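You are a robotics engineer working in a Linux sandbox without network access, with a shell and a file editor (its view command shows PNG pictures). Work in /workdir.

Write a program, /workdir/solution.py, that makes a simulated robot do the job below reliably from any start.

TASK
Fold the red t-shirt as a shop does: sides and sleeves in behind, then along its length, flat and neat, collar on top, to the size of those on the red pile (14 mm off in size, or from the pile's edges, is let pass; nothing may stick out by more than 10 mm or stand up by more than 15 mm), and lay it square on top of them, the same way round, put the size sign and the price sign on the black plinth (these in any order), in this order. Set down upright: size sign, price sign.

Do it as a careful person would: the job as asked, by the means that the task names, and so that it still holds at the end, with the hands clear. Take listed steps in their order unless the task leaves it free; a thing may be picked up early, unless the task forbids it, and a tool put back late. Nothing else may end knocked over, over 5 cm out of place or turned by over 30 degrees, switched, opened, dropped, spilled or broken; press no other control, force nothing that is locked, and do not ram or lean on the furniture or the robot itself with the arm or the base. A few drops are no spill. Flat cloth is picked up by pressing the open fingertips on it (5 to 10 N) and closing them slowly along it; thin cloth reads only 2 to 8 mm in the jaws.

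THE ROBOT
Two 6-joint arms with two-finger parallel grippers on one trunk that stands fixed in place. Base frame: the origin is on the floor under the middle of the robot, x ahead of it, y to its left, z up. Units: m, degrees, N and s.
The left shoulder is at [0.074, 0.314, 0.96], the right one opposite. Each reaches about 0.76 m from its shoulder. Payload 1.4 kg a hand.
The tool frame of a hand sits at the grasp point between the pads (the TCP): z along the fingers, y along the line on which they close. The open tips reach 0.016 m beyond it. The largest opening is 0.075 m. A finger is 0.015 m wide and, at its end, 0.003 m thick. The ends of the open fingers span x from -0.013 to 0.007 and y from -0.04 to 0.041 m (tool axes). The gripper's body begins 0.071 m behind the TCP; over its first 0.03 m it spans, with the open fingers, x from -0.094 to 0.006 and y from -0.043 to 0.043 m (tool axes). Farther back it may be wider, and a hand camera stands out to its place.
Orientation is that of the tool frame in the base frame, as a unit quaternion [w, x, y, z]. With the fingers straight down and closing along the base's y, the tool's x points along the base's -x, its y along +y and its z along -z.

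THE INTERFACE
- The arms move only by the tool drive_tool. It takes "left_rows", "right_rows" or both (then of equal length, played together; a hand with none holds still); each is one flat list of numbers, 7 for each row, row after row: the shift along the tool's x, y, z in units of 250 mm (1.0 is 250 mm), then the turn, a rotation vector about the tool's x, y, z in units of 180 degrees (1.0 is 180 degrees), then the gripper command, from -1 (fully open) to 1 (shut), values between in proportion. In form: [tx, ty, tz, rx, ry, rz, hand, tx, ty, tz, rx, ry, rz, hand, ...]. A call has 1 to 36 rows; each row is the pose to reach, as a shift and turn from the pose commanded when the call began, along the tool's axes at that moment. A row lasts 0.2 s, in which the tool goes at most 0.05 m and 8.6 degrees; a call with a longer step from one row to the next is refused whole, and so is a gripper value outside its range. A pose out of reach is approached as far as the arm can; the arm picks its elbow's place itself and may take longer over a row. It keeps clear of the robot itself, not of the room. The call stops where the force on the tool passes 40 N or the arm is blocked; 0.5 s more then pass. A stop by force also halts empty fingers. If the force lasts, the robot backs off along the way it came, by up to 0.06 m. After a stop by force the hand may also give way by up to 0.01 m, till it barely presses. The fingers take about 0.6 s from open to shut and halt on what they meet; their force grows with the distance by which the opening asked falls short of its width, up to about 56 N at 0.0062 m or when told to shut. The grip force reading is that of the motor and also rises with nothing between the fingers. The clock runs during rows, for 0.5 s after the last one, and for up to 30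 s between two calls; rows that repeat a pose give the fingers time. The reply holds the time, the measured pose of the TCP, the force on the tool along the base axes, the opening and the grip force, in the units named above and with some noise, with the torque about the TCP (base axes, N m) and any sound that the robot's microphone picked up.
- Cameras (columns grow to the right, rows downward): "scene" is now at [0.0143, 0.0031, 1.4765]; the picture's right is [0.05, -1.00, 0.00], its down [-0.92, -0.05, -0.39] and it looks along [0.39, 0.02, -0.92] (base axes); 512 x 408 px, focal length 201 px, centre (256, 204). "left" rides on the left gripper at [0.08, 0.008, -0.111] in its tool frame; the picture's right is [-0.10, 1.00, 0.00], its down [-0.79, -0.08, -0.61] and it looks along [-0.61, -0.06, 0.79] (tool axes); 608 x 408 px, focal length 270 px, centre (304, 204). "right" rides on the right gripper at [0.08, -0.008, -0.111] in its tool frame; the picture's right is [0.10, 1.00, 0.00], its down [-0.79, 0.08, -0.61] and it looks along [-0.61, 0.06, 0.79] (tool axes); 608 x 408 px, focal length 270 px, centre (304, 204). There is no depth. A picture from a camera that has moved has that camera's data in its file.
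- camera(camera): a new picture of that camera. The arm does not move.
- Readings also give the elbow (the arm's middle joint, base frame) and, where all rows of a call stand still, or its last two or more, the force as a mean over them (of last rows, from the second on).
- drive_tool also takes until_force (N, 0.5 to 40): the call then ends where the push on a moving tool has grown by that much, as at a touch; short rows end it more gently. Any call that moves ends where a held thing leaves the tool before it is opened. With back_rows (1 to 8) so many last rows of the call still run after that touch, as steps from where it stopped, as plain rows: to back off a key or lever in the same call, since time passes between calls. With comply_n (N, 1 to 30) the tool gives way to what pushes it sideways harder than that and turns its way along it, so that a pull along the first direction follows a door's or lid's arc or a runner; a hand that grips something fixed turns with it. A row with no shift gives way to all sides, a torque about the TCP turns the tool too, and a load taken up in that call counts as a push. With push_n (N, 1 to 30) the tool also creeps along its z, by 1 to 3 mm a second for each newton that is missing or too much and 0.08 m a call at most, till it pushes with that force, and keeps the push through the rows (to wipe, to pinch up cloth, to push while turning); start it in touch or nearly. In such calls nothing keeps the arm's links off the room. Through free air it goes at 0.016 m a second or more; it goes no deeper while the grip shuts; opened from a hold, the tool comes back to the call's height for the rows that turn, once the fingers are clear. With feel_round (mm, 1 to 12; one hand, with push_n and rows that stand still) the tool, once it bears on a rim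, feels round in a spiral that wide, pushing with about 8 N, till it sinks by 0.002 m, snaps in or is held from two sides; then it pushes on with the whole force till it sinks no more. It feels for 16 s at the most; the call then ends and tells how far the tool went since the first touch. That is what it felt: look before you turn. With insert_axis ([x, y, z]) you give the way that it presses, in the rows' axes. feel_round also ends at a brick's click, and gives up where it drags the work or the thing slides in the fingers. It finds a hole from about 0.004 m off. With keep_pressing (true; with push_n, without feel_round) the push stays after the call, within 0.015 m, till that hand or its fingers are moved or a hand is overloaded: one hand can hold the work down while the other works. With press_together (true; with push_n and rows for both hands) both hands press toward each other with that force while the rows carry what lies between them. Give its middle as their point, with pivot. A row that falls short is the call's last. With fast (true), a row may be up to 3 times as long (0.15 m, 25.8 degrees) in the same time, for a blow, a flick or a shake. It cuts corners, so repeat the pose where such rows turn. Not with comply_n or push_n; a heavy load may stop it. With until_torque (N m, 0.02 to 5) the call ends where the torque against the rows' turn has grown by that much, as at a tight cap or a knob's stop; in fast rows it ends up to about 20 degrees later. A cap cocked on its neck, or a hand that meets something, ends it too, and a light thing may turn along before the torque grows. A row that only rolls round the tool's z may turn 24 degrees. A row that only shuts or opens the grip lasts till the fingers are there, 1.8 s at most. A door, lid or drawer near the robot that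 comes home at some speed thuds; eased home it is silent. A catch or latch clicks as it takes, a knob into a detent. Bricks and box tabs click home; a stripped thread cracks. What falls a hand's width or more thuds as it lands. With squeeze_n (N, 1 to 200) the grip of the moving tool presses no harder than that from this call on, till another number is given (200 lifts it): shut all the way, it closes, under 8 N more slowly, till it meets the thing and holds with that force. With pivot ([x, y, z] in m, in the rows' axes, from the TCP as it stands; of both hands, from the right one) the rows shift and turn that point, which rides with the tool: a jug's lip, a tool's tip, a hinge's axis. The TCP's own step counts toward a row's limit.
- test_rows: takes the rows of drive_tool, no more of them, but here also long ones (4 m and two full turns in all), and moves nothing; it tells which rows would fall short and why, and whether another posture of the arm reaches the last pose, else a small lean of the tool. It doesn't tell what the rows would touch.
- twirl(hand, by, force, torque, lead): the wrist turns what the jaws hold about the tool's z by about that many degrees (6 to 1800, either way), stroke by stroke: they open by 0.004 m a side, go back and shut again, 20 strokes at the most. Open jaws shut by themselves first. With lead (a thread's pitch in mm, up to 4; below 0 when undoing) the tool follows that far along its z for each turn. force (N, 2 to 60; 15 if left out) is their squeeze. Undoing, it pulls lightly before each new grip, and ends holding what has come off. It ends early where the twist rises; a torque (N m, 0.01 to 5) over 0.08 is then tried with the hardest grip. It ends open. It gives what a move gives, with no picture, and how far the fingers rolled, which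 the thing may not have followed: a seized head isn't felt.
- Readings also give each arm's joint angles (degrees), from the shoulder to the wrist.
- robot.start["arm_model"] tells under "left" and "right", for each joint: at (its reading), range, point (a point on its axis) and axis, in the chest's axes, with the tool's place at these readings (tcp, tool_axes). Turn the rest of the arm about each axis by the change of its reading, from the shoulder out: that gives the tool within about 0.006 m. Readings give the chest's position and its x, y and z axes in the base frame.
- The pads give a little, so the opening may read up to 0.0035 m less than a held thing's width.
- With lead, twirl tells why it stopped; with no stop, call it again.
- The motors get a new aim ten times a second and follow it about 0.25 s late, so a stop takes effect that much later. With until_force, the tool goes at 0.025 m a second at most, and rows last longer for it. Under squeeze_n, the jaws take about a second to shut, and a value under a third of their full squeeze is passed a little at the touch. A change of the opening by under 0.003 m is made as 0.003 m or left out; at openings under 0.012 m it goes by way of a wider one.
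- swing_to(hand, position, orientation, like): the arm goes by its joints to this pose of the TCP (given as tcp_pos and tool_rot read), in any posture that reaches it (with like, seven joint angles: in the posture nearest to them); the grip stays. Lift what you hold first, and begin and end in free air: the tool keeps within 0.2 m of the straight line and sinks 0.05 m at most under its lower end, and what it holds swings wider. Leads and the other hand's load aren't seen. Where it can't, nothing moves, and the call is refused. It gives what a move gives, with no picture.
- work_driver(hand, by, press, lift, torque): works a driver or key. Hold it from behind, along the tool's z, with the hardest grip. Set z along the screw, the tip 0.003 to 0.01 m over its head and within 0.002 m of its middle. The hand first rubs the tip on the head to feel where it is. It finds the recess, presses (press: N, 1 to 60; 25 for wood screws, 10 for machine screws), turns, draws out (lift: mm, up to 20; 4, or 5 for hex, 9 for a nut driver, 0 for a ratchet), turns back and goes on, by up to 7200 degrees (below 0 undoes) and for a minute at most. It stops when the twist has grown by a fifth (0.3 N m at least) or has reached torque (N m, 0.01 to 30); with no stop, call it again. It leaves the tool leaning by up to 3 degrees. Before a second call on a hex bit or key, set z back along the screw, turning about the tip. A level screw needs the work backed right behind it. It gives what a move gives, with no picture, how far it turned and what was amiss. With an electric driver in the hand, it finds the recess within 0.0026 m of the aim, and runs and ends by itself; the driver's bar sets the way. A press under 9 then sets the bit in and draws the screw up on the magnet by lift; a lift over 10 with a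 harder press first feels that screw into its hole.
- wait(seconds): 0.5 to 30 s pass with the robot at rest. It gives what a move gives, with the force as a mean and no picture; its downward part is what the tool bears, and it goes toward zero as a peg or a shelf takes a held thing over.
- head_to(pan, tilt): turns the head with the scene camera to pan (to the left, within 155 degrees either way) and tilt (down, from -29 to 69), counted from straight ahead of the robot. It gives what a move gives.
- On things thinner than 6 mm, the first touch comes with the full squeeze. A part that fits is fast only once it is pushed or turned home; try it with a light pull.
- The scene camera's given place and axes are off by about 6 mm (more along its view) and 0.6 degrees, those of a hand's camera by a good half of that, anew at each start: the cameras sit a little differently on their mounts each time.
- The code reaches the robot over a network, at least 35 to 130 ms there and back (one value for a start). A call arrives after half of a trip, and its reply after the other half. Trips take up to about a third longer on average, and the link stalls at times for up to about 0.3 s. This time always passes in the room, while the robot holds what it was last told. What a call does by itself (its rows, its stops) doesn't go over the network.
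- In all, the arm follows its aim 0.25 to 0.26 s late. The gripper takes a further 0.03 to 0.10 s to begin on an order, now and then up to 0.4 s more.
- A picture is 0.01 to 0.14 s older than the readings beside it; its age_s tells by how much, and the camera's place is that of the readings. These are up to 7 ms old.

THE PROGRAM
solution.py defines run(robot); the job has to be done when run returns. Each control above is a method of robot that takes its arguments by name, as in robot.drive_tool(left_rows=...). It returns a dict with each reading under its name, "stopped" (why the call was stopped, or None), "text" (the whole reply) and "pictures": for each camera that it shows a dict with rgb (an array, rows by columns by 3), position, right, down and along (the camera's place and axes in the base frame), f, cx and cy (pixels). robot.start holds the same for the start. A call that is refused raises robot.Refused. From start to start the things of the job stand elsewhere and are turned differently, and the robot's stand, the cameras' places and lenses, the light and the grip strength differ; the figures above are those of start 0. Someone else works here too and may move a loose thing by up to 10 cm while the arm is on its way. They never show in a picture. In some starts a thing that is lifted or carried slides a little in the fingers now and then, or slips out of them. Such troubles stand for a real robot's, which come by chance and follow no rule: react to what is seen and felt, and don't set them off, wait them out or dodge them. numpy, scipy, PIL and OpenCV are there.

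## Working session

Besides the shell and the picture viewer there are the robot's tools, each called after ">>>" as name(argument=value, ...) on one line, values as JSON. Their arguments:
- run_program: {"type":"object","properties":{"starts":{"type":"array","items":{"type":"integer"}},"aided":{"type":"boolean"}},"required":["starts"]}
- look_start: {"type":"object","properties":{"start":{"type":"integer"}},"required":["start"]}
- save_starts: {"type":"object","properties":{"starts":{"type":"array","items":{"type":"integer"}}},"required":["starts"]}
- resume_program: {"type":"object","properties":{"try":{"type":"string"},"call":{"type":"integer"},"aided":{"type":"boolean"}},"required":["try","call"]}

Start 0 reads:
t: 0.0
left_tcp_pos: [0.2837, 0.5717, 0.9529]
left_tool_rot: [-0.001, -0.002, 1.0, 0.004]
left_force: [-0.7, 0.4, 0.0]
left_moment: [0.0, 0.02, 0.0]
left_gripper_width: 0.075
left_finger_force: 0.0
left_joint angles: [-45.3, 24.2, 0.0, 81.3, 74.2, 90.4, -45.1]
left_elbow: [0.1499, 0.391, 1.2011]
right_tcp_pos: [0.2706, -0.0386, 0.9528]
right_tool_rot: [0.0, 0.0, 1.0, 0.004]
right_force: [-0.9, -0.4, -0.6]
right_moment: [-0.01, 0.0, 0.05]
right_gripper_width: 0.075
right_finger_force: 0.1
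right_joint angles: [45.7, 20.4, 0.0, 86.6, 72.7, 89.7, 45.6]
right_elbow: [0.1381, -0.22, 1.2071]
chest position: [0.0, 0.0001, 0.9602]
chest axes: [[1.0, -0.0004, 0.0], [0.0004, 1.0, 0.0], [0.0, 0.0, 1.0]]
head pan, tilt: [2.9, 67.1]
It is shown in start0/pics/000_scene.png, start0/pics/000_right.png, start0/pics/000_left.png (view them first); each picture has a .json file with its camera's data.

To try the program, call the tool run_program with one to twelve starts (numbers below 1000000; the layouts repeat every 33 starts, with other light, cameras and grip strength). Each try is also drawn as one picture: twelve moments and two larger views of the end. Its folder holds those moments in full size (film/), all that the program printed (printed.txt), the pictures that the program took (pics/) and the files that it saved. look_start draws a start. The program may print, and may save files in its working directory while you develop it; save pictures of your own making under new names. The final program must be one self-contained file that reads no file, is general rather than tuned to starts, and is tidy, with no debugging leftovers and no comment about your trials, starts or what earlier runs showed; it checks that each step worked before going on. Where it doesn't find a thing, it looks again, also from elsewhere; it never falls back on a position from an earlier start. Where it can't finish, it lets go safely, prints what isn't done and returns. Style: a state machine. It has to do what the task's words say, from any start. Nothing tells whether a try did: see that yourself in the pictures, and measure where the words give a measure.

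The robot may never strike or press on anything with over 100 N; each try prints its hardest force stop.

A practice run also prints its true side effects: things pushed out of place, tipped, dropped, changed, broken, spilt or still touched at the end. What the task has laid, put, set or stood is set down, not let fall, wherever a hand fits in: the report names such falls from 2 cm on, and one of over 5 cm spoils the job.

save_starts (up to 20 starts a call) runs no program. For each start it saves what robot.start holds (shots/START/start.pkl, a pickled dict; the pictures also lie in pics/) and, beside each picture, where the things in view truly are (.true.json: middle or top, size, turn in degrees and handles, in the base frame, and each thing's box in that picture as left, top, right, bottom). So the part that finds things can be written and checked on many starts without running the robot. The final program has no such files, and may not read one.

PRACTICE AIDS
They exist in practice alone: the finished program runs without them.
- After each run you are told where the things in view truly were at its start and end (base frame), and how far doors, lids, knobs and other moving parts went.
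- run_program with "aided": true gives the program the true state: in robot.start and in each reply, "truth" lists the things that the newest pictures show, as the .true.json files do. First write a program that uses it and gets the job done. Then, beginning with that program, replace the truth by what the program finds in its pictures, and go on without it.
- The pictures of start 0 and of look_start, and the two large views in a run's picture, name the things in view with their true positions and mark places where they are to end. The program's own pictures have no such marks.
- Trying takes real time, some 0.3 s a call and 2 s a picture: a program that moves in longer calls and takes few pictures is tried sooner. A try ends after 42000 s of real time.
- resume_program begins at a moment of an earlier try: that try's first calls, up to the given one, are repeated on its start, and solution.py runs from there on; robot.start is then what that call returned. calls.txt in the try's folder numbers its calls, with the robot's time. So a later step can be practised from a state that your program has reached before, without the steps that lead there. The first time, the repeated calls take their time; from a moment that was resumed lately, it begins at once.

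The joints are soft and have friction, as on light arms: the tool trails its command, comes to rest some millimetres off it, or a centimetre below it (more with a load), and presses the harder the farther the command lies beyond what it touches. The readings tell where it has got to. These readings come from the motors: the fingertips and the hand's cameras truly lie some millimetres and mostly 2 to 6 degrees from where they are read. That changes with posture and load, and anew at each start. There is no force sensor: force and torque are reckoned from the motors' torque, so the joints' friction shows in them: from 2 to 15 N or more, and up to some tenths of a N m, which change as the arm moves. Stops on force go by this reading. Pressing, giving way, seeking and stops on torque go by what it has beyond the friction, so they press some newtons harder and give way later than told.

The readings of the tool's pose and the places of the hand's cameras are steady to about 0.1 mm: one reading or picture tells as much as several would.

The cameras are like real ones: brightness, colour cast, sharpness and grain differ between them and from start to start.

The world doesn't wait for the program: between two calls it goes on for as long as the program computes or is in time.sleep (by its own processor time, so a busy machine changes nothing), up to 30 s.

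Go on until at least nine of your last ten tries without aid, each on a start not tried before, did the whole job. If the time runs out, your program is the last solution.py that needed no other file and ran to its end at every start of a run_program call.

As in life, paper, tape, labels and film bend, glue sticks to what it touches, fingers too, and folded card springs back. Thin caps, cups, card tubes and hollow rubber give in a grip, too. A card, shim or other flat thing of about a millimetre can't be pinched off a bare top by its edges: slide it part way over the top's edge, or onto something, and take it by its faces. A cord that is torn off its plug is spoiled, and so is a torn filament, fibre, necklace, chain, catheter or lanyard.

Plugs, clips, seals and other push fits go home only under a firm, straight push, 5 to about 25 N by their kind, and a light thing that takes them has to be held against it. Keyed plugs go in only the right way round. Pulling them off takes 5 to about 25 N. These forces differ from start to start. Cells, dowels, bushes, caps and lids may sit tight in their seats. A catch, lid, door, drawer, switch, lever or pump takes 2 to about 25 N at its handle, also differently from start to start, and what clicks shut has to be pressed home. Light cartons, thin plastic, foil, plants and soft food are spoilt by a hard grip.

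```bash
cd /workdir; ls -laR . | head -50; cat start0/pics/*.json; nproc; free -g; python3 -V; pip list 2>/dev/null
```

```text
.:
total 16
drwxr-xr-x  4 agent agent 4096 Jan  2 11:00 .
drwxr-xr-x 22 root  root  4096 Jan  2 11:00 ..
drwxr-xr-x  2 agent agent 4096 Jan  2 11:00 pics
drwxr-xr-x  3 agent agent 4096 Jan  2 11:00 start0

./pics:
total 8
drwxr-xr-x 2 agent agent 4096 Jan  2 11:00 .
drwxr-xr-x 4 agent agent 4096 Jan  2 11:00 ..

./start0:
total 12
drwxr-xr-x 3 agent agent 4096 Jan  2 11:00 .
drwxr-xr-x 4 agent agent 4096 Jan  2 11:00 ..
drwxr-xr-x 2 agent agent 4096 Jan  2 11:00 pics

./start0/pics:
total 964
drwxr-xr-x 2 agent agent   4096 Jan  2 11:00 .
drwxr-xr-x 3 agent agent   4096 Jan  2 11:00 ..
-rw-r--r-- 1 agent agent    199 Jan  1  1970 000_left.json
-rw-r--r-- 1 agent agent 317794 Jan  1  1970 000_left.png
-rw-r--r-- 1 agent agent    196 Jan  1  1970 000_right.json
-rw-r--r-- 1 agent agent 323954 Jan  1  1970 000_right.png
-rw-r--r-- 1 agent agent    195 Jan  1  1970 000_scene.json
-rw-r--r-- 1 agent agent 315709 Jan  1  1970 000_scene.png
{"position": [0.2037, 0.5789, 1.0644], "right": [0.0943, 0.9956, 0.0072], "down": [0.7883, -0.0791, 0.6103], "along": [0.6081, -0.0518, -0.7922], "f": 269.7, "cx": 304.0, "cy": 204.0, "age_s": 0.044}{"position": [0.19, -0.0464, 1.065], "right": [-0.0984, 0.9951, 0.0052], "down": [0.7867, 0.0746, 0.6127], "along": [0.6093, 0.0643, -0.7903], "f": 269.7, "cx": 304.0, "cy": 204.0, "age_s": 0.036}{"position": [0.0143, 0.0031, 1.4765], "right": [0.0505, -0.9987, 0.0], "down": [-0.9198, -0.0465, -0.3895], "along": [0.389, 0.0197, -0.921], "f": 201.1, "cx": 256.0, "cy": 204.0, "age_s": 0.05}2
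               total        used        free      shared  buff/cache   available
Mem:               3           0           3           0           0           3
Swap:              0           0           0
Python 3.13.15
```

View /workdir/start0/pics/000_scene.png

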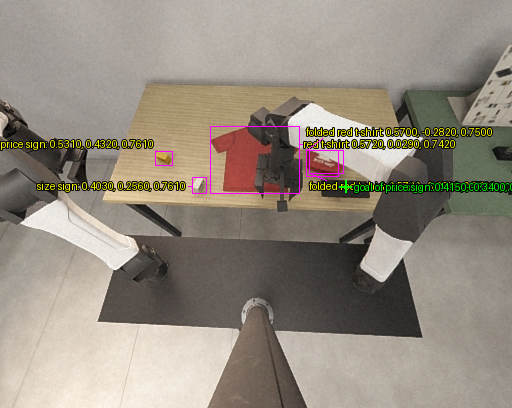

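View /workdir/start0/pics/000_right.png

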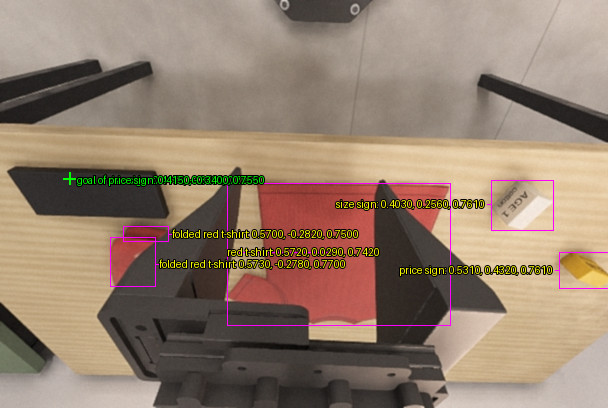

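View /workdir/start0/pics/000_left.png

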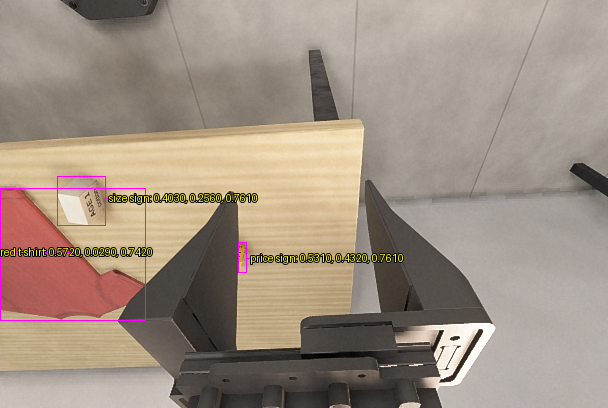

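>>> save_starts(starts=[0,1,2,3,4,5,6,7,8,9,10,11,12,13,14,15,16,17,18,19])

```text
shots/0: start.pkl, pics/000_scene.true.json, pics/000_right.true.json, pics/000_left.true.json
shots/1: start.pkl, pics/000_scene.true.json, pics/000_right.true.json, pics/000_left.true.json
shots/2: start.pkl, pics/000_scene.true.json, pics/000_right.true.json, pics/000_left.true.json
shots/3: start.pkl, pics/000_scene.true.json, pics/000_right.true.json, pics/000_left.true.json
shots/4: start.pkl, pics/000_scene.true.json, pics/000_right.true.json, pics/000_left.true.json
shots/5: start.pkl, pics/000_scene.true.json, pics/000_right.true.json, pics/000_left.true.json
shots/6: start.pkl, pics/000_scene.true.json, pics/000_right.true.json, pics/000_left.true.json
shots/7: start.pkl, pics/000_scene.true.json, pics/000_right.true.json, pics/000_left.true.json
shots/8: start.pkl, pics/000_scene.true.json, pics/000_right.true.json, pics/000_left.true.json
shots/9: start.pkl, pics/000_scene.true.json, pics/000_right.true.json, pics/000_left.true.json
shots/10: start.pkl, pics/000_scene.true.json, pics/000_right.true.json, pics/000_left.true.json
shots/11: start.pkl, pics/000_scene.true.json, pics/000_right.true.json, pics/000_left.true.json
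shots/12: start.pkl, pics/000_scene.true.json, pics/000_right.true.json, pics/000_left.true.json
shots/13: start.pkl, pics/000_scene.true.json, pics/000_right.true.json, pics/000_left.true.json
shots/14: start.pkl, pics/000_scene.true.json, pics/000_right.true.json, pics/000_left.true.json
shots/15: start.pkl, pics/000_scene.true.json, pics/000_right.true.json, pics/000_left.true.json
shots/16: start.pkl, pics/000_scene.true.json, pics/000_right.true.json, pics/000_left.true.json
shots/17: start.pkl, pics/000_scene.true.json, pics/000_right.true.json, pics/000_left.true.json
shots/18: start.pkl, pics/000_scene.true.json, pics/000_right.true.json, pics/000_left.true.json
shots/19: start.pkl, pics/000_scene.true.json, pics/000_right.true.json, pics/000_left.true.json
```

>>> look_start(start=1)

```text
t: 0.0
left_tcp_pos: [0.2627, 0.465, 0.9527]
left_tool_rot: [-0.002, -0.001, 1.0, 0.004]
left_force: [1.1, 0.6, 0.1]
left_moment: [0.01, 0.01, 0.01]
left_gripper_width: 0.0751
left_finger_force: 0.0
left_joint angles: [-33.6, 5.6, 0.0, 105.0, 69.3, 90.5, -33.4]
left_elbow: [0.0979, 0.3251, 1.223]
right_tcp_pos: [0.3092, -0.1258, 0.9528]
right_tool_rot: [0.001, -0.001, 1.0, 0.002]
right_force: [-0.6, 0.0, -0.4]
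right_moment: [0.0, -0.02, 0.01]
right_gripper_width: 0.0751
right_finger_force: 0.0
right_joint angles: [30.6, 15.2, 0.0, 93.5, 71.1, 89.9, 30.6]
right_elbow: [0.1372, -0.2538, 1.2149]
chest position: [-0.0002, 0.0001, 0.9601]
chest axes: [[1.0, -0.0004, 0.0], [0.0004, 1.0, 0.0], [0.0, 0.0, 1.0]]
head pan, tilt: [-8.2, 59.4]
pictures: runs/002_start1/pics/000_scene.png, runs/002_start1/pics/000_right.png, runs/002_start1/pics/000_left.png
```

```bash
cd /workdir; ls -R shots/0; cat shots/0/pics/000_scene.true.json; echo; cat shots/1/pics/000_scene.true.json; python3 -c "
import pickle
d=pickle.load(open('shots/0/start.pkl','rb'))
for k,v in d.items():
    if k=='pictures':
        for c,p in v.items(): print(c,{a:(b if a!='rgb' else b.shape) for a,b in p.items()})
    else: print(k,':',v)
"
```

```text
shots/0:
pics
start.pkl

shots/0/pics:
000_left.json
000_left.png
000_left.true.json
000_right.json
000_right.png
000_right.true.json
000_scene.json
000_scene.png
000_scene.true.json
{"time_s": 0.0, "things": [{"name": "red t-shirt", "centre": [0.572, 0.029, 0.742], "corners": [[0.392, -0.109, 0.742], [0.663, -0.179, 0.743], [0.655, 0.24, 0.743], [0.387, 0.16, 0.745]], "top_z": 0.749, "own_corners": [[0.392, -0.109, 0.742], [0.387, 0.16, 0.745], [0.655, 0.24, 0.743], [0.663, -0.179, 0.743]], "lies_open": 1.0, "neck": [0.732, 0.032, 0.742], "box": [210, 126, 299, 193]}, {"name": "size sign", "centre": [0.403, 0.256, 0.761], "size": [0.052, 0.026, 0.042], "yaw": -17.0, "tilt": 0, "foot_top_z": [0.74, 0.782], "box": [192, 177, 206, 193]}, {"name": "black plinth", "top": [0.415, -0.34, 0.755], "size": [0.184, 0.07], "yaw": -90.0}, {"name": "price sign", "centre": [0.531, 0.432, 0.761], "size": [0.052, 0.026, 0.042], "yaw": -111.0, "tilt": 0, "foot_top_z": [0.74, 0.782], "box":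 [155, 151, 172, 165]}, {"name": "folded red t-shirt", "centre": [0.573, -0.278, 0.77], "size": [0.163, 0.178, 0.02], "yaw": -105.0, "tilt": 0, "foot_top_z": [0.76, 0.78], "box": [309, 150, 343, 173]}, {"name": "folded red t-shirt", "centre": [0.57, -0.282, 0.75], "size": [0.163, 0.178, 0.02], "yaw": -108.0, "tilt": 0, "foot_top_z": [0.738, 0.762], "box": [306, 150, 338, 176]}]}
{"time_s": 0.0, "things": [{"name": "red t-shirt", "centre": [0.494, -0.059, 0.742], "corners": [[0.558, -0.276, 0.743], [0.604, 0.14, 0.743], [0.327, 0.095, 0.745], [0.298, -0.172, 0.742]], "top_z": 0.749, "own_corners": [[0.298, -0.172, 0.742], [0.327, 0.095, 0.745], [0.604, 0.14, 0.743], [0.558, -0.276, 0.743]], "lies_open": 1.0, "neck": [0.653, -0.076, 0.742], "box": [191, 161, 289, 245]}, {"name": "size sign", "centre": [0.399, 0.316, 0.761], "size": [0.052, 0.026, 0.042], "yaw": -104.0, "tilt": 0, "foot_top_z": [0.74, 0.782], "box": [128, 226, 150, 239]}, {"name": "black plinth", "top": [0.315, -0.44, 0.755], "size": [0.184, 0.07], "yaw": -90.0}, {"name": "price sign", "centre": [0.472, 0.218, 0.761], "size": [0.052, 0.026, 0.042], "yaw": -118.0, "tilt": 0, "foot_top_z": [0.74, 0.782], "box": [160, 202, 180, 217]}, {"name": "folded red t-shirt", "centre": [0.488, -0.425, 0.77], "size": [0.163, 0.178, 0.02], "yaw": -94.0, "tilt": 0, "foot_top_z": [0.76, 0.78], "box": [320, 165, 368, 202]}, {"name": "folded red t-shirt", "centre": [0.484, -0.426, 0.75], "size": [0.163, 0.178, 0.02], "yaw": -97.0, "tilt": 0, "foot_top_z": [0.738, 0.762], "box": [318, 172, 364, 206]}]}stopped : None
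text : t: 0.0
left_tcp_pos: [0.2837, 0.5717, 0.9529]
left_tool_rot: [-0.001, -0.002, 1.0, 0.004]
left_force: [-0.7, 0.4, 0.0]
left_moment: [0.0, 0.02, 0.0]
left_gripper_width: 0.075
left_finger_force: 0.0
left_joint angles: [-45.3, 24.2, 0.0, 81.3, 74.2, 90.4, -45.1]
left_elbow: [0.1499, 0.391, 1.2011]
right_tcp_pos: [0.2706, -0.0386, 0.9528]
right_tool_rot: [0.0, 0.0, 1.0, 0.004]
right_force: [-0.9, -0.4, -0.6]
right_moment: [-0.01, 0.0, 0.05]
right_gripper_width: 0.075
right_finger_force: 0.1
right_joint angles: [45.7, 20.4, 0.0, 86.6, 72.7, 89.7, 45.6]
right_elbow: [0.1381, -0.22, 1.2071]
chest position: [0.0, 0.0001, 0.9602]
chest axes: [[1.0, -0.0004, 0.0], [0.0004, 1.0, 0.0], [0.0, 0.0, 1.0]]
head pan, tilt: [2.9, 67.1]
t : 0.0
left_tcp_pos : [0.2837, 0.5717, 0.9529]
left_tool_rot : [-0.001, -0.002, 1.0, 0.004]
left_force : [-0.7, 0.4, 0.0]
left_moment : [0.0, 0.02, 0.0]
left_gripper_width : 0.075
left_finger_force : 0.0
left_joint angles : [-45.3, 24.2, 0.0, 81.3, 74.2, 90.4, -45.1]
left_elbow : [0.1499, 0.391, 1.2011]
right_tcp_pos : [0.2706, -0.0386, 0.9528]
right_tool_rot : [0.0, 0.0, 1.0, 0.004]
right_force : [-0.9, -0.4, -0.6]
right_moment : [-0.01, 0.0, 0.05]
right_gripper_width : 0.075
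right_finger_force : 0.1
right_joint angles : [45.7, 20.4, 0.0, 86.6, 72.7, 89.7, 45.6]
right_elbow : [0.1381, -0.22, 1.2071]
chest position : [0.0, 0.0001, 0.9602]
chest axes : [[1.0, -0.0004, 0.0], [0.0004, 1.0, 0.0], [0.0, 0.0, 1.0]]
head pan, tilt : [2.9, 67.1]
scene {'position': array([0.0143, 0.0031, 1.4765]), 'right': array([ 0.0505, -0.9987,  0.    ]), 'down': array([-0.9198, -0.0465, -0.3895]), 'along': array([ 0.389 ,  0.0197, -0.921 ]), 'f': 201.1, 'cx': 256.0, 'cy': 204.0, 'age_s': 0.05, 'rgb': (408, 512, 3)}
right {'position': array([ 0.19  , -0.0464,  1.065 ]), 'right': array([-0.0984,  0.9951,  0.0052]), 'down': array([0.7867, 0.0746, 0.6127]), 'along': array([ 0.6093,  0.0643, -0.7903]), 'f': 269.7, 'cx': 304.0, 'cy': 204.0, 'age_s': 0.036, 'rgb': (408, 608, 3)}
left {'position': array([0.2037, 0.5789, 1.0644]), 'right': array([0.0943, 0.9956, 0.0072]), 'down': array([ 0.7883, -0.0791,  0.6103]), 'along': array([ 0.6081, -0.0518, -0.7922]), 'f': 269.7, 'cx': 304.0, 'cy': 204.0, 'age_s': 0.044, 'rgb': (408, 608, 3)}
arm_model : {'left': {'at': [-45.27, 24.17, 0.0, 81.33, 74.24, 90.44, -45.1], 'range': [[-148.0, 173.0], [-88.0, 118.0], [0.0, 0.0], [2.0, 175.0], [-88.0, 88.0], [2.0, 178.0], [-118.0, 118.0]], 'point': [[0.06, 0.3, -0.0409], [0.0741, 0.3142, 0.0], [0.0741, 0.3142, 0.0], [0.1502, 0.391, 0.2409], [0.3276, 0.5701, 0.2332], [0.3556, 0.5985, 0.1594], [0.3277, 0.5707, 0.1239]], 'axis': [[0.0, 0.0, -1.0], [-0.7105, 0.7037, 0.0], [0.0, 0.0, 0.0], [-0.7105, 0.7037, 0.0], [-0.7105, 0.7037, 0.0], [0.7037, 0.7105, 0.0046], [0.0022, -0.0087, 1.0]], 'slides': [False, False, False, False, False, False, False], 'tcp': [0.2834, 0.5717, -0.007], 'tool_axes': [[-1.0, -0.0031, 0.0022], [-0.0031, 1.0, 0.0087], [-0.0022, 0.0087, -1.0]]}, 'right': {'at': [45.65, 20.39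, 0.0, 86.65, 72.72, 89.74, 45.58], 'range': [[-148.0, 173.0], [-88.0, 118.0], [0.0, 0.0], [2.0, 175.0], [-88.0, 88.0], [2.0, 178.0], [-118.0, 118.0]], 'point': [[0.06, -0.3, -0.0409], [0.074, -0.2857, 0.0], [0.074, -0.2857, 0.0], [0.1383, -0.2199, 0.2475], [0.3143, -0.0398, 0.233], [0.3421, -0.0114, 0.1592], [0.3145, -0.0394, 0.1237]], 'axis': [[0.0, 0.0, 1.0], [-0.7151, 0.699, 0.0], [0.0, 0.0, 0.0], [-0.7151, 0.699, 0.0], [-0.7151, 0.699, 0.0], [-0.699, -0.7151, -0.0043], [-0.0003, 0.0063, -1.0]], 'slides': [False, False, False, False, False, False, False], 'tcp': [0.2705, -0.0386, -0.0073], 'tool_axes': [[-1.0, -0.0012, 0.0003], [-0.0012, 1.0, 0.0063], [-0.0003, 0.0063, -1.0]]}}
```

View /workdir/runs/002_start1/pics/000_scene.png

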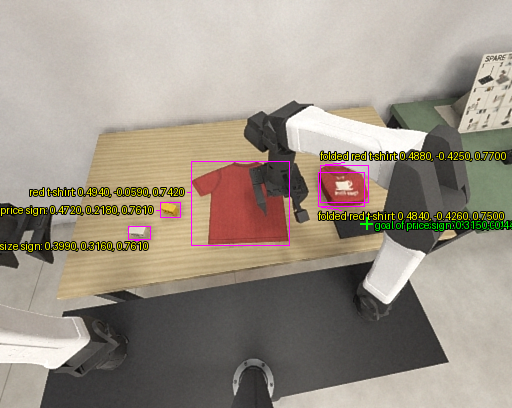

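>>> save_starts(starts=[20,21,22,23,24,25,26,27,28,29,30,31,32])

```text
shots/20: start.pkl, pics/000_scene.true.json, pics/000_right.true.json, pics/000_left.true.json
shots/21: start.pkl, pics/000_scene.true.json, pics/000_right.true.json, pics/000_left.true.json
shots/22: start.pkl, pics/000_scene.true.json, pics/000_right.true.json, pics/000_left.true.json
shots/23: start.pkl, pics/000_scene.true.json, pics/000_right.true.json, pics/000_left.true.json
shots/24: start.pkl, pics/000_scene.true.json, pics/000_right.true.json, pics/000_left.true.json
shots/25: start.pkl, pics/000_scene.true.json, pics/000_right.true.json, pics/000_left.true.json
shots/26: start.pkl, pics/000_scene.true.json, pics/000_right.true.json, pics/000_left.true.json
shots/27: start.pkl, pics/000_scene.true.json, pics/000_right.true.json, pics/000_left.true.json
shots/28: start.pkl, pics/000_scene.true.json, pics/000_right.true.json, pics/000_left.true.json
shots/29: start.pkl, pics/000_scene.true.json, pics/000_right.true.json, pics/000_left.true.json
shots/30: start.pkl, pics/000_scene.true.json, pics/000_right.true.json, pics/000_left.true.json
shots/31: start.pkl, pics/000_scene.true.json, pics/000_right.true.json, pics/000_left.true.json
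shots/32: start.pkl, pics/000_scene.true.json, pics/000_right.true.json, pics/000_left.true.json
```

```bash
cd /workdir; mkdir -p dev; cat > dev/list.py <<'E'
import json,pickle,numpy as np,glob,os
for s in range(33):
    if not os.path.exists(f'shots/{s}'): continue
    th={}
    for c in ['scene','left','right']:
        for t in json.load(open(f'shots/{s}/pics/000_{c}.true.json'))['things']:
            th.setdefault(t['name']+str(t.get('centre',[0,0,0])[2]) if 'folded' in t['name'] else t['name'],t)
    d=pickle.load(open(f'shots/{s}/start.pkl','rb'))
    print('==',s,'L',d['left_tcp_pos'],'R',d['right_tcp_pos'],d.get('head pan, tilt'), d['chest position'], 'f',[p['f'] for p in d['pictures'].values()])
    for k,t in th.items():
        if k=='red t-shirt':
            c=np.array(t['own_corners']);n=np.array(t['neck']);h=(c[0]+c[1])/2
            print('  shirt',t['centre'],'hem w %.3f span %.3f len %.3f yaw %.1f'%(np.linalg.norm(c[0]-c[1]),np.linalg.norm(c[2]-c[3]),np.linalg.norm(n-h),np.degrees(np.arctan2(*(n-h)[1::-1]))),'hem',h.round(3),'neck',n)
        else: print('  ',k,t.get('centre',t.get('top')),t['size'],t['yaw'])
E
python3 dev/list.py
```

```text
== 0 L [0.2837, 0.5717, 0.9529] R [0.2706, -0.0386, 0.9528] [2.9, 67.1] [0.0, 0.0001, 0.9602] f [201.1, 269.7, 269.7]
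  shirt [0.572, 0.029, 0.742] hem w 0.269 span 0.419 len 0.343 yaw 1.1 hem [0.39  0.026 0.744] neck [0.732 0.032 0.742]
   size sign [0.403, 0.256, 0.761] [0.052, 0.026, 0.042] -17.0
   black plinth [0.415, -0.34, 0.755] [0.184, 0.07] -90.0
   price sign [0.531, 0.432, 0.761] [0.052, 0.026, 0.042] -111.0
   folded red t-shirt0.77 [0.573, -0.278, 0.77] [0.163, 0.178, 0.02] -105.0
   folded red t-shirt0.75 [0.57, -0.282, 0.75] [0.163, 0.178, 0.02] -108.0
== 1 L [0.2627, 0.465, 0.9527] R [0.3092, -0.1258, 0.9528] [-8.2, 59.4] [-0.0002, 0.0001, 0.9601] f [233.1, 269.7, 269.7]
  shirt [0.494, -0.059, 0.742] hem w 0.269 span 0.419 len 0.343 yaw -6.3 hem [ 0.312 -0.038  0.744] neck [ 0.653 -0.076  0.742]
   size sign [0.399, 0.316, 0.761] [0.052, 0.026, 0.042] -104.0
   black plinth [0.315, -0.44, 0.755] [0.184, 0.07] -90.0
   price sign [0.472, 0.218, 0.761] [0.052, 0.026, 0.042] -118.0
   folded red t-shirt0.77 [0.488, -0.425, 0.77] [0.163, 0.178, 0.02] -94.0
   folded red t-shirt0.75 [0.484, -0.426, 0.75] [0.163, 0.178, 0.02] -97.0
== 2 L [0.3018, 0.2535, 0.9526] R [0.271, -0.038, 0.9523] [2.5, 61.6] [-0.0, 0.0002, 0.96] f [192.4, 269.7, 269.7]
  shirt [0.473, 0.026, 0.742] hem w 0.269 span 0.418 len 0.343 yaw 5.2 hem [0.291 0.01  0.744] neck [0.633 0.041 0.742]
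   size sign [0.25, 0.457, 0.761] [0.052, 0.026, 0.042] -86.0
   black plinth [0.265, -0.34, 0.755] [0.184, 0.07] -90.0
   price sign [0.262, 0.312, 0.761] [0.052, 0.026, 0.042] 153.0
   folded red t-shirt0.77 [0.518, -0.334, 0.77] [0.163, 0.178, 0.02] -97.0
   folded red t-shirt0.75 [0.515, -0.337, 0.75] [0.163, 0.178, 0.02] -99.0
== 3 L [0.2418, 0.484, 0.9947] R [0.3116, -0.1209, 0.9526] [-17.4, 68.8] [-0.0, -0.0001, 0.96] f [191.3, 269.7, 269.7]
  shirt [0.45, 0.018, 0.742] hem w 0.269 span 0.418 len 0.342 yaw -2.4 hem [0.268 0.026 0.744] neck [0.61  0.011 0.742]
   size sign [0.302, 0.262, 0.761] [0.052, 0.026, 0.042] 51.0
   black plinth [0.315, -0.39, 0.755] [0.184, 0.07] -90.0
   price sign [0.414, 0.347, 0.761] [0.052, 0.026, 0.042] 16.0
   folded red t-shirt0.77 [0.567, -0.352, 0.77] [0.163, 0.178, 0.02] -86.0
   folded red t-shirt0.75 [0.566, -0.347, 0.75] [0.163, 0.178, 0.02] -88.0
== 4 L [0.2962, 0.5597, 0.9504] R [0.3238, -0.0749, 0.9528] [-10.1, 63.4] [0.0, -0.0002, 0.9599] f [225.1, 269.7, 269.7]
  shirt [0.548, 0.011, 0.742] hem w 0.268 span 0.416 len 0.343 yaw 3.5 hem [0.366 0.    0.744] neck [0.708 0.021 0.742]
   size sign [0.422, 0.243, 0.761] [0.052, 0.026, 0.042] 159.0
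   black plinth [0.365, -0.34, 0.755] [0.184, 0.07] -90.0
   price sign [0.642, 0.322, 0.761] [0.052, 0.026, 0.042] -140.0
   folded red t-shirt0.77 [0.58, -0.283, 0.77] [0.163, 0.178, 0.02] -81.0
   folded red t-shirt0.75 [0.578, -0.275, 0.75] [0.163, 0.178, 0.02] -83.0
== 5 L [0.3171, 0.2347, 0.9523] R [0.2691, -0.0476, 0.9525] [0.6, 60.5] [0.0002, 0.0001, 0.96] f [237.4, 269.7, 269.7]
  shirt [0.512, 0.01, 0.742] hem w 0.269 span 0.418 len 0.343 yaw 7.0 hem [ 0.331 -0.011  0.744] neck [0.671 0.03  0.742]
   size sign [0.466, 0.455, 0.761] [0.052, 0.026, 0.042] -97.0
   black plinth [0.365, -0.34, 0.755] [0.184, 0.07] -90.0
   price sign [0.373, 0.26, 0.761] [0.052, 0.026, 0.042] -153.0
   folded red t-shirt0.77 [0.58, -0.304, 0.77] [0.163, 0.178, 0.02] -90.0
   folded red t-shirt0.75 [0.576, -0.302, 0.75] [0.163, 0.178, 0.02] -93.0
== 6 L [0.2754, 0.446, 0.9517] R [0.3596, -0.1631, 0.9527] [-18.4, 65.1] [-0.0002, 0.0003, 0.9599] f [253.9, 269.7, 269.7]
  shirt [0.447, -0.099, 0.742] hem w 0.269 span 0.418 len 0.343 yaw -5.5 hem [ 0.266 -0.081  0.744] neck [ 0.608 -0.114  0.742]
   size sign [0.339, 0.141, 0.761] [0.052, 0.026, 0.042] 160.0
   black plinth [0.315, -0.44, 0.755] [0.184, 0.07] -90.0
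   price sign [0.385, 0.23, 0.761] [0.052, 0.026, 0.042] 163.0
   folded red t-shirt0.77 [0.579, -0.403, 0.77] [0.163, 0.178, 0.02] -81.0
   folded red t-shirt0.75 [0.577, -0.396, 0.75] [0.163, 0.178, 0.02] -84.0
== 7 L [0.2704, 0.4466, 0.9771] R [0.2535, -0.1001, 1.0156] [-10.4, 61.3] [-0.0001, -0.0001, 0.96] f [197.7, 269.7, 269.7]
  shirt [0.538, -0.023, 0.742] hem w 0.269 span 0.417 len 0.341 yaw -2.6 hem [ 0.357 -0.016  0.743] neck [ 0.698 -0.031  0.742]
   size sign [0.366, 0.262, 0.761] [0.052, 0.026, 0.042] 30.0
   black plinth [0.365, -0.44, 0.755] [0.184, 0.07] -90.0
   price sign [0.405, 0.138, 0.761] [0.052, 0.026, 0.042] 33.0
== 8 L [0.2689, 0.4486, 0.9746] R [0.3356, -0.2083, 0.9916] [-12.7, 60.4] [0.0002, 0.0, 0.96] f [238.7, 269.7, 269.7]
  shirt [0.545, -0.064, 0.742] hem w 0.268 span 0.418 len 0.343 yaw -3.3 hem [ 0.363 -0.054  0.744] neck [ 0.705 -0.074  0.742]
   size sign [0.438, 0.274, 0.761] [0.052, 0.026, 0.042] -99.0
   black plinth [0.415, -0.44, 0.755] [0.184, 0.07] -90.0
   price sign [0.478, 0.122, 0.761] [0.052, 0.026, 0.042] 170.0
   folded red t-shirt0.77 [0.567, -0.526, 0.77] [0.163, 0.178, 0.02] -110.0
== 9 L [0.3613, 0.1593, 0.9524] R [0.3097, -0.1227, 0.9523] [-8.1, 59.2] [0.0, 0.0001, 0.9601] f [200.7, 269.7, 269.7]
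  shirt [0.483, -0.062, 0.742] hem w 0.269 span 0.418 len 0.343 yaw 1.8 hem [ 0.3   -0.068  0.744] neck [ 0.643 -0.057  0.742]
   size sign [0.389, 0.121, 0.761] [0.052, 0.026, 0.042] -124.0
   black plinth [0.365, -0.44, 0.755] [0.184, 0.07] -90.0
   price sign [0.585, 0.33, 0.761] [0.052, 0.026, 0.042] -101.0
   folded red t-shirt0.77 [0.56, -0.39, 0.77] [0.163, 0.178, 0.02] -73.0
   folded red t-shirt0.75 [0.557, -0.383, 0.75] [0.163, 0.178, 0.02] -76.0
== 10 L [0.259, 0.4713, 0.9524] R [0.3106, -0.1197, 0.9532] [-5.4, 56.4] [-0.0001, -0.0002, 0.96] f [249.6, 269.7, 269.7]
  shirt [0.46, 0.024, 0.742] hem w 0.269 span 0.418 len 0.343 yaw 0.1 hem [0.278 0.024 0.744] neck [0.62  0.024 0.742]
   size sign [0.38, 0.393, 0.761] [0.052, 0.026, 0.042] 164.0
   black plinth [0.315, -0.44, 0.755] [0.184, 0.07] -90.0
   price sign [0.589, 0.198, 0.761] [0.052, 0.026, 0.042] -84.0
   folded red t-shirt0.77 [0.563, -0.399, 0.77] [0.163, 0.178, 0.02] -111.0
   folded red t-shirt0.75 [0.561, -0.4, 0.75] [0.163, 0.178, 0.02] -114.0
== 11 L [0.2043, 0.5155, 1.0173] R [0.2682, -0.053, 0.99] [1.2, 60.8] [0.0, -0.0, 0.96] f [245.4, 269.7, 269.7]
  shirt [0.54, 0.092, 0.742] hem w 0.269 span 0.419 len 0.344 yaw 15.3 hem [0.365 0.044 0.744] neck [0.696 0.134 0.742]
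   size sign [0.467, 0.385, 0.761] [0.052, 0.026, 0.042] 73.0
   black plinth [0.365, -0.29, 0.755] [0.184, 0.07] -90.0
   price sign [0.544, 0.45, 0.761] [0.052, 0.026, 0.042] 165.0
   folded red t-shirt0.77 [0.57, -0.276, 0.77] [0.163, 0.178, 0.02] -86.0
   folded red t-shirt0.75 [0.569, -0.272, 0.75] [0.163, 0.178, 0.02] -89.0
== 12 L [0.1956, 0.523, 1.0189] R [0.2735, -0.0126, 0.9526] [-0.8, 52.7] [-0.0001, 0.0001, 0.96] f [233.9, 269.7, 269.7]
  shirt [0.472, 0.08, 0.742] hem w 0.270 span 0.419 len 0.344 yaw 15.2 hem [0.296 0.032 0.744] neck [0.628 0.122 0.742]
   size sign [0.324, 0.356, 0.761] [0.052, 0.026, 0.042] -120.0
   black plinth [0.315, -0.29, 0.755] [0.184, 0.07] -90.0
   price sign [0.452, 0.443, 0.761] [0.052, 0.026, 0.042] -40.0
   folded red t-shirt0.77 [0.466, -0.319, 0.77] [0.163, 0.178, 0.02] -82.0
   folded red t-shirt0.75 [0.464, -0.312, 0.75] [0.163, 0.178, 0.02] -85.0
== 13 L [0.2599, 0.4667, 0.9851] R [0.3187, -0.099, 0.9529] [-11.6, 61.3] [0.0001, 0.0, 0.9601] f [257.0, 269.7, 269.7]
  shirt [0.574, -0.031, 0.742] hem w 0.270 span 0.419 len 0.343 yaw 9.4 hem [ 0.394 -0.061  0.744] neck [ 0.732 -0.005  0.742]
   size sign [0.374, 0.251, 0.761] [0.052, 0.026, 0.042] -173.0
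   black plinth [0.415, -0.39, 0.755] [0.184, 0.07] -90.0
   price sign [0.435, 0.172, 0.761] [0.052, 0.026, 0.042] -61.0
== 14 L [0.3405, 0.5087, 0.9516] R [0.2848, -0.1738, 1.0223] [-13.5, 62.5] [0.0001, -0.0, 0.9599] f [257.6, 269.7, 269.7]
  shirt [0.523, -0.073, 0.742] hem w 0.269 span 0.418 len 0.343 yaw -2.4 hem [ 0.34  -0.066  0.744] neck [ 0.683 -0.08   0.742]
   size sign [0.335, 0.18, 0.761] [0.052, 0.026, 0.042] 16.0
   black plinth [0.365, -0.44, 0.755] [0.184, 0.07] -90.0
   price sign [0.546, 0.223, 0.761] [0.052, 0.026, 0.042] -72.0
== 15 L [0.2995, 0.1465, 1.0016] R [0.2629, -0.0734, 0.9819] [-2.0, 60.9] [0.0001, -0.0002, 0.9599] f [197.1, 269.7, 269.7]
  shirt [0.465, 0.016, 0.742] hem w 0.270 span 0.418 len 0.343 yaw 4.6 hem [0.283 0.002 0.744] neck [0.625 0.029 0.742]
   size sign [0.387, 0.221, 0.761] [0.052, 0.026, 0.042] -12.0
   black plinth [0.315, -0.34, 0.755] [0.184, 0.07] -90.0
   price sign [0.313, 0.262, 0.761] [0.052, 0.026, 0.042] 66.0
   folded red t-shirt0.77 [0.455, -0.413, 0.77] [0.163, 0.178, 0.02] -98.0
== 16 L [0.3204, 0.2309, 0.9893] R [0.2701, -0.0404, 0.9529] [2.5, 59.3] [-0.0001, 0.0001, 0.96] f [223.6, 269.7, 269.7]
  shirt [0.521, 0.005, 0.742] hem w 0.270 span 0.418 len 0.343 yaw 1.2 hem [0.338 0.001 0.744] neck [0.681 0.008 0.742]
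   size sign [0.439, 0.212, 0.761] [0.052, 0.026, 0.042] 163.0
   black plinth [0.415, -0.34, 0.755] [0.184, 0.07] -90.0
   price sign [0.411, 0.391, 0.761] [0.052, 0.026, 0.042] -156.0
== 17 L [0.3212, 0.2297, 0.989] R [0.3132, -0.1143, 0.9528] [1.7, 56.0] [-0.0001, -0.0001, 0.96] f [192.7, 269.7, 269.7]
  shirt [0.494, -0.017, 0.742] hem w 0.269 span 0.418 len 0.343 yaw 8.9 hem [ 0.314 -0.045  0.744] neck [0.652 0.008 0.742]
   size sign [0.37, 0.314, 0.761] [0.052, 0.026, 0.042] 51.0
   black plinth [0.315, -0.39, 0.755] [0.184, 0.07] -90.0
   price sign [0.467, 0.331, 0.761] [0.052, 0.026, 0.042] 165.0
   folded red t-shirt0.77 [0.589, -0.344, 0.77] [0.163, 0.178, 0.02] -92.0
   folded red t-shirt0.75 [0.586, -0.343, 0.75] [0.163, 0.178, 0.02] -95.0
== 18 L [0.3161, 0.1073, 0.9526] R [0.2579, -0.0879, 1.0172] [-10.0, 61.2] [-0.0, 0.0, 0.9598] f [218.1, 269.7, 269.7]
  shirt [0.509, -0.09, 0.742] hem w 0.270 span 0.418 len 0.343 yaw -4.1 hem [ 0.327 -0.078  0.744] neck [ 0.669 -0.102  0.742]
   size sign [0.367, 0.215, 0.761] [0.052, 0.026, 0.042] 1.0
   black plinth [0.365, -0.44, 0.755] [0.184, 0.07] -90.0
   price sign [0.372, 0.287, 0.761] [0.052, 0.026, 0.042] 145.0
== 19 L [0.3075, 0.1316, 0.9526] R [0.358, -0.1664, 0.9526] [-11.1, 59.3] [0.0002, -0.0001, 0.9602] f [198.3, 269.7, 269.7]
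  shirt [0.588, -0.093, 0.742] hem w 0.270 span 0.418 len 0.343 yaw 4.3 hem [ 0.406 -0.106  0.744] neck [ 0.748 -0.081  0.742]
   size sign [0.396, 0.2, 0.761] [0.052, 0.026, 0.042] -114.0
   black plinth [0.415, -0.44, 0.755] [0.184, 0.07] -90.0
   price sign [0.482, 0.339, 0.761] [0.052, 0.026, 0.042] 150.0
   folded red t-shirt0.77 [0.568, -0.46, 0.77] [0.163, 0.178, 0.02] -56.0
   folded red t-shirt0.75 [0.561, -0.46, 0.75] [0.163, 0.178, 0.02] -59.0
== 20 L [0.2822, 0.4315, 1.0134] R [0.3285, -0.2192, 0.9525] [-14.7, 56.6] [-0.0001, -0.0001, 0.96] f [260.4, 269.7, 269.7]
  shirt [0.543, -0.04, 0.742] hem w 0.269 span 0.419 len 0.343 yaw -3.1 hem [ 0.36  -0.031  0.744] neck [ 0.703 -0.049  0.742]
   size sign [0.423, 0.208, 0.761] [0.052, 0.026, 0.042] -69.0
   black plinth [0.415, -0.49, 0.755] [0.184, 0.07] -90.0
   price sign [0.506, 0.129, 0.761] [0.052, 0.026, 0.042] -42.0
== 21 L [0.2898, 0.1653, 0.9863] R [0.2643, -0.0722, 1.0041] [-4.7, 61.6] [-0.0001, -0.0, 0.96] f [242.2, 269.7, 269.7]
  shirt [0.547, -0.03, 0.742] hem w 0.269 span 0.418 len 0.343 yaw 7.1 hem [ 0.366 -0.052  0.744] neck [ 0.706 -0.01   0.742]
   size sign [0.392, 0.349, 0.761] [0.052, 0.026, 0.042] -58.0
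   black plinth [0.365, -0.39, 0.755] [0.184, 0.07] -90.0
   price sign [0.339, 0.271, 0.761] [0.052, 0.026, 0.042] 123.0
== 22 L [0.3475, 0.1863, 0.9525] R [0.3227, -0.0891, 0.9526] [-18.9, 62.9] [0.0001, -0.0001, 0.96] f [196.9, 269.7, 269.7]
  shirt [0.473, -0.021, 0.742] hem w 0.269 span 0.418 len 0.343 yaw 13.3 hem [ 0.296 -0.063  0.744] neck [0.63  0.016 0.742]
   size sign [0.247, 0.277, 0.761] [0.052, 0.026, 0.042] -47.0
   black plinth [0.265, -0.39, 0.755] [0.184, 0.07] -90.0
   price sign [0.406, 0.27, 0.761] [0.052, 0.026, 0.042] -65.0
   folded red t-shirt0.77 [0.406, -0.48, 0.77] [0.163, 0.178, 0.02] -93.0
   folded red t-shirt0.75 [0.403, -0.48, 0.75] [0.163, 0.178, 0.02] -95.0
== 23 L [0.3438, 0.1928, 0.9527] R [0.3213, -0.0862, 0.9531] [-7.5, 63.2] [0.0, -0.0001, 0.96] f [226.8, 269.7, 269.7]
  shirt [0.458, -0.104, 0.742] hem w 0.269 span 0.418 len 0.343 yaw 2.8 hem [ 0.275 -0.112  0.744] neck [ 0.618 -0.096  0.742]
   size sign [0.339, 0.4, 0.761] [0.052, 0.026, 0.042] -74.0
   black plinth [0.265, -0.44, 0.755] [0.184, 0.07] -90.0
   price sign [0.273, 0.266, 0.761] [0.052, 0.026, 0.042] -132.0
== 24 L [0.239, 0.486, 1.0262] R [0.2658, -0.0683, 0.9903] [-7.3, 55.5] [0.0, -0.0001, 0.96] f [211.4, 269.7, 269.7]
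  shirt [0.551, -0.027, 0.742] hem w 0.269 span 0.418 len 0.342 yaw 6.8 hem [ 0.37  -0.048  0.744] neck [ 0.71  -0.008  0.742]
   size sign [0.398, 0.3, 0.761] [0.052, 0.026, 0.042] 91.0
   black plinth [0.365, -0.39, 0.755] [0.184, 0.07] -90.0
   price sign [0.441, 0.371, 0.761] [0.052, 0.026, 0.042] 8.0
== 25 L [0.2748, 0.4418, 1.0188] R [0.3802, -0.2326, 0.9527] [-7.7, 68.7] [0.0, -0.0, 0.9602] f [202.0, 269.7, 269.7]
  shirt [0.473, -0.074, 0.742] hem w 0.269 span 0.418 len 0.343 yaw 0.1 hem [ 0.29  -0.074  0.744] neck [ 0.633 -0.074  0.742]
   size sign [0.357, 0.118, 0.761] [0.052, 0.026, 0.042] -39.0
   black plinth [0.315, -0.44, 0.755] [0.184, 0.07] -90.0
   price sign [0.593, 0.217, 0.761] [0.052, 0.026, 0.042] 30.0
   folded red t-shirt0.77 [0.498, -0.396, 0.77] [0.163, 0.178, 0.02] -60.0
   folded red t-shirt0.75 [0.492, -0.393, 0.75] [0.163, 0.178, 0.02] -63.0
== 26 L [0.3633, 0.4701, 0.9503] R [0.306, -0.2498, 1.0243] [-17.8, 58.5] [-0.0001, 0.0, 0.96] f [231.5, 269.7, 269.7]
  shirt [0.438, -0.089, 0.742] hem w 0.270 span 0.418 len 0.343 yaw -8.0 hem [ 0.258 -0.064  0.744] neck [ 0.598 -0.111  0.742]
   size sign [0.375, 0.162, 0.761] [0.052, 0.026, 0.042] -49.0
   black plinth [0.265, -0.49, 0.755] [0.184, 0.07] -90.0
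   price sign [0.565, 0.149, 0.761] [0.052, 0.026, 0.042] 113.0
   folded red t-shirt0.77 [0.442, -0.471, 0.77] [0.163, 0.178, 0.02] -123.0
   folded red t-shirt0.75 [0.44, -0.465, 0.75] [0.163, 0.178, 0.02] -126.0
== 27 L [0.3579, 0.3735, 0.9525] R [0.273, -0.0185, 0.9849] [-3.7, 62.7] [0.0002, 0.0001, 0.9601] f [191.9, 269.7, 269.7]
  shirt [0.43, 0.1, 0.742] hem w 0.269 span 0.418 len 0.343 yaw 2.4 hem [0.248 0.092 0.744] neck [0.59  0.107 0.742]
   size sign [0.378, 0.377, 0.761] [0.052, 0.026, 0.042] -127.0
   black plinth [0.315, -0.29, 0.755] [0.184, 0.07] -90.0
   price sign [0.451, 0.371, 0.761] [0.052, 0.026, 0.042] -50.0
   folded red t-shirt0.77 [0.523, -0.278, 0.77] [0.163, 0.178, 0.02] -107.0
   folded red t-shirt0.75 [0.52, -0.282, 0.75] [0.163, 0.178, 0.02] -109.0
== 28 L [0.3171, 0.1026, 0.9527] R [0.349, -0.1812, 0.9528] [-12.8, 62.3] [0.0001, -0.0, 0.96] f [231.7, 269.7, 269.7]
  shirt [0.491, -0.068, 0.742] hem w 0.269 span 0.418 len 0.343 yaw 7.5 hem [ 0.31  -0.092  0.744] neck [ 0.65  -0.047  0.742]
   size sign [0.331, 0.229, 0.761] [0.052, 0.026, 0.042] -93.0
   black plinth [0.365, -0.44, 0.755] [0.184, 0.07] -90.0
   price sign [0.479, 0.279, 0.761] [0.052, 0.026, 0.042] 0.0
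   folded red t-shirt0.77 [0.594, -0.447, 0.77] [0.163, 0.178, 0.02] -93.0
   folded red t-shirt0.75 [0.591, -0.447, 0.75] [0.163, 0.178, 0.02] -95.0
== 29 L [0.2882, 0.1679, 0.9993] R [0.3263, -0.0739, 0.9526] [-7.8, 62.1] [-0.0002, 0.0, 0.9601] f [249.9, 269.7, 269.7]
  shirt [0.433, 0.02, 0.742] hem w 0.269 span 0.418 len 0.343 yaw 2.4 hem [0.25  0.012 0.744] neck [0.593 0.027 0.742]
   size sign [0.266, 0.311, 0.761] [0.052, 0.026, 0.042] 3.0
   black plinth [0.265, -0.39, 0.755] [0.184, 0.07] -90.0
   price sign [0.389, 0.278, 0.761] [0.052, 0.026, 0.042] 78.0
   folded red t-shirt0.77 [0.46, -0.439, 0.77] [0.163, 0.178, 0.02] -112.0
   folded red t-shirt0.75 [0.457, -0.44, 0.75] [0.163, 0.178, 0.02] -114.0
== 30 L [0.2307, 0.4991, 0.9758] R [0.2691, -0.0456, 0.9523] [-3.9, 60.8] [0.0, 0.0, 0.9601] f [229.7, 269.7, 269.7]
  shirt [0.474, 0.036, 0.742] hem w 0.269 span 0.418 len 0.343 yaw -2.3 hem [0.292 0.042 0.744] neck [0.634 0.029 0.742]
   size sign [0.47, 0.286, 0.761] [0.052, 0.026, 0.042] -9.0
   black plinth [0.365, -0.34, 0.755] [0.184, 0.07] -90.0
   price sign [0.569, 0.391, 0.761] [0.052, 0.026, 0.042] 51.0
== 31 L [0.2215, 0.5039, 0.9752] R [0.2713, -0.0271, 0.9526] [3.2, 60.9] [0.0, -0.0, 0.9602] f [228.1, 269.7, 269.7]
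  shirt [0.51, 0.028, 0.742] hem w 0.269 span 0.419 len 0.343 yaw -3.1 hem [0.328 0.037 0.744] neck [0.67  0.019 0.742]
   size sign [0.4, 0.465, 0.761] [0.052, 0.026, 0.042] -28.0
   black plinth [0.365, -0.34, 0.755] [0.184, 0.07] -90.0
   price sign [0.527, 0.283, 0.761] [0.052, 0.026, 0.042] 75.0
   folded red t-shirt0.77 [0.522, -0.304, 0.77] [0.163, 0.178, 0.02] -96.0
   folded red t-shirt0.75 [0.518, -0.306, 0.75] [0.163, 0.178, 0.02] -99.0
== 32 L [0.1927, 0.522, 1.0281] R [0.2721, -0.0238, 0.9528] [6.8, 53.4] [0.0, 0.0001, 0.9599] f [192.2, 269.7, 269.7]
  shirt [0.52, 0.085, 0.742] hem w 0.269 span 0.418 len 0.343 yaw -9.7 hem [0.34  0.115 0.744] neck [0.678 0.058 0.742]
   size sign [0.317, 0.37, 0.761] [0.052, 0.026, 0.042] 116.0
   black plinth [0.315, -0.29, 0.755] [0.184, 0.07] -90.0
   price sign [0.5, 0.466, 0.761] [0.052, 0.026, 0.042] -26.0
   folded red t-shirt0.77 [0.501, -0.23, 0.77] [0.163, 0.178, 0.02] -77.0
   folded red t-shirt0.75 [0.498, -0.222, 0.75] [0.163, 0.178, 0.02] -80.0
```

```bash
cd /workdir; cat > dev/mont.py <<'E'
import sys,pickle,numpy as np,cv2
def mont(ims,cols):
    h=max(i.shape[0] for i in ims); w=max(i.shape[1] for i in ims)
    rows=(len(ims)+cols-1)//cols
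    M=np.zeros((rows*h,cols*w,3),np.uint8)
    for k,i in enumerate(ims):
        M[k//cols*h:k//cols*h+i.shape[0],k%cols*w:k%cols*w+i.shape[1]]=i
    return M
if __name__=='__main__':
    ims=[]
    for s in range(12):
        d=pickle.load(open(f'shots/{s}/start.pkl','rb'))
        im=d['pictures']['scene']['rgb'][40:300,:,::-1].copy()
        cv2.putText(im,str(s),(5,20),0,0.7,(0,255,0),2)
        ims.append(im)
    cv2.imwrite('dev/m.png',mont(ims,3))
E
python3 dev/mont.py
```

```text
(no output)
```

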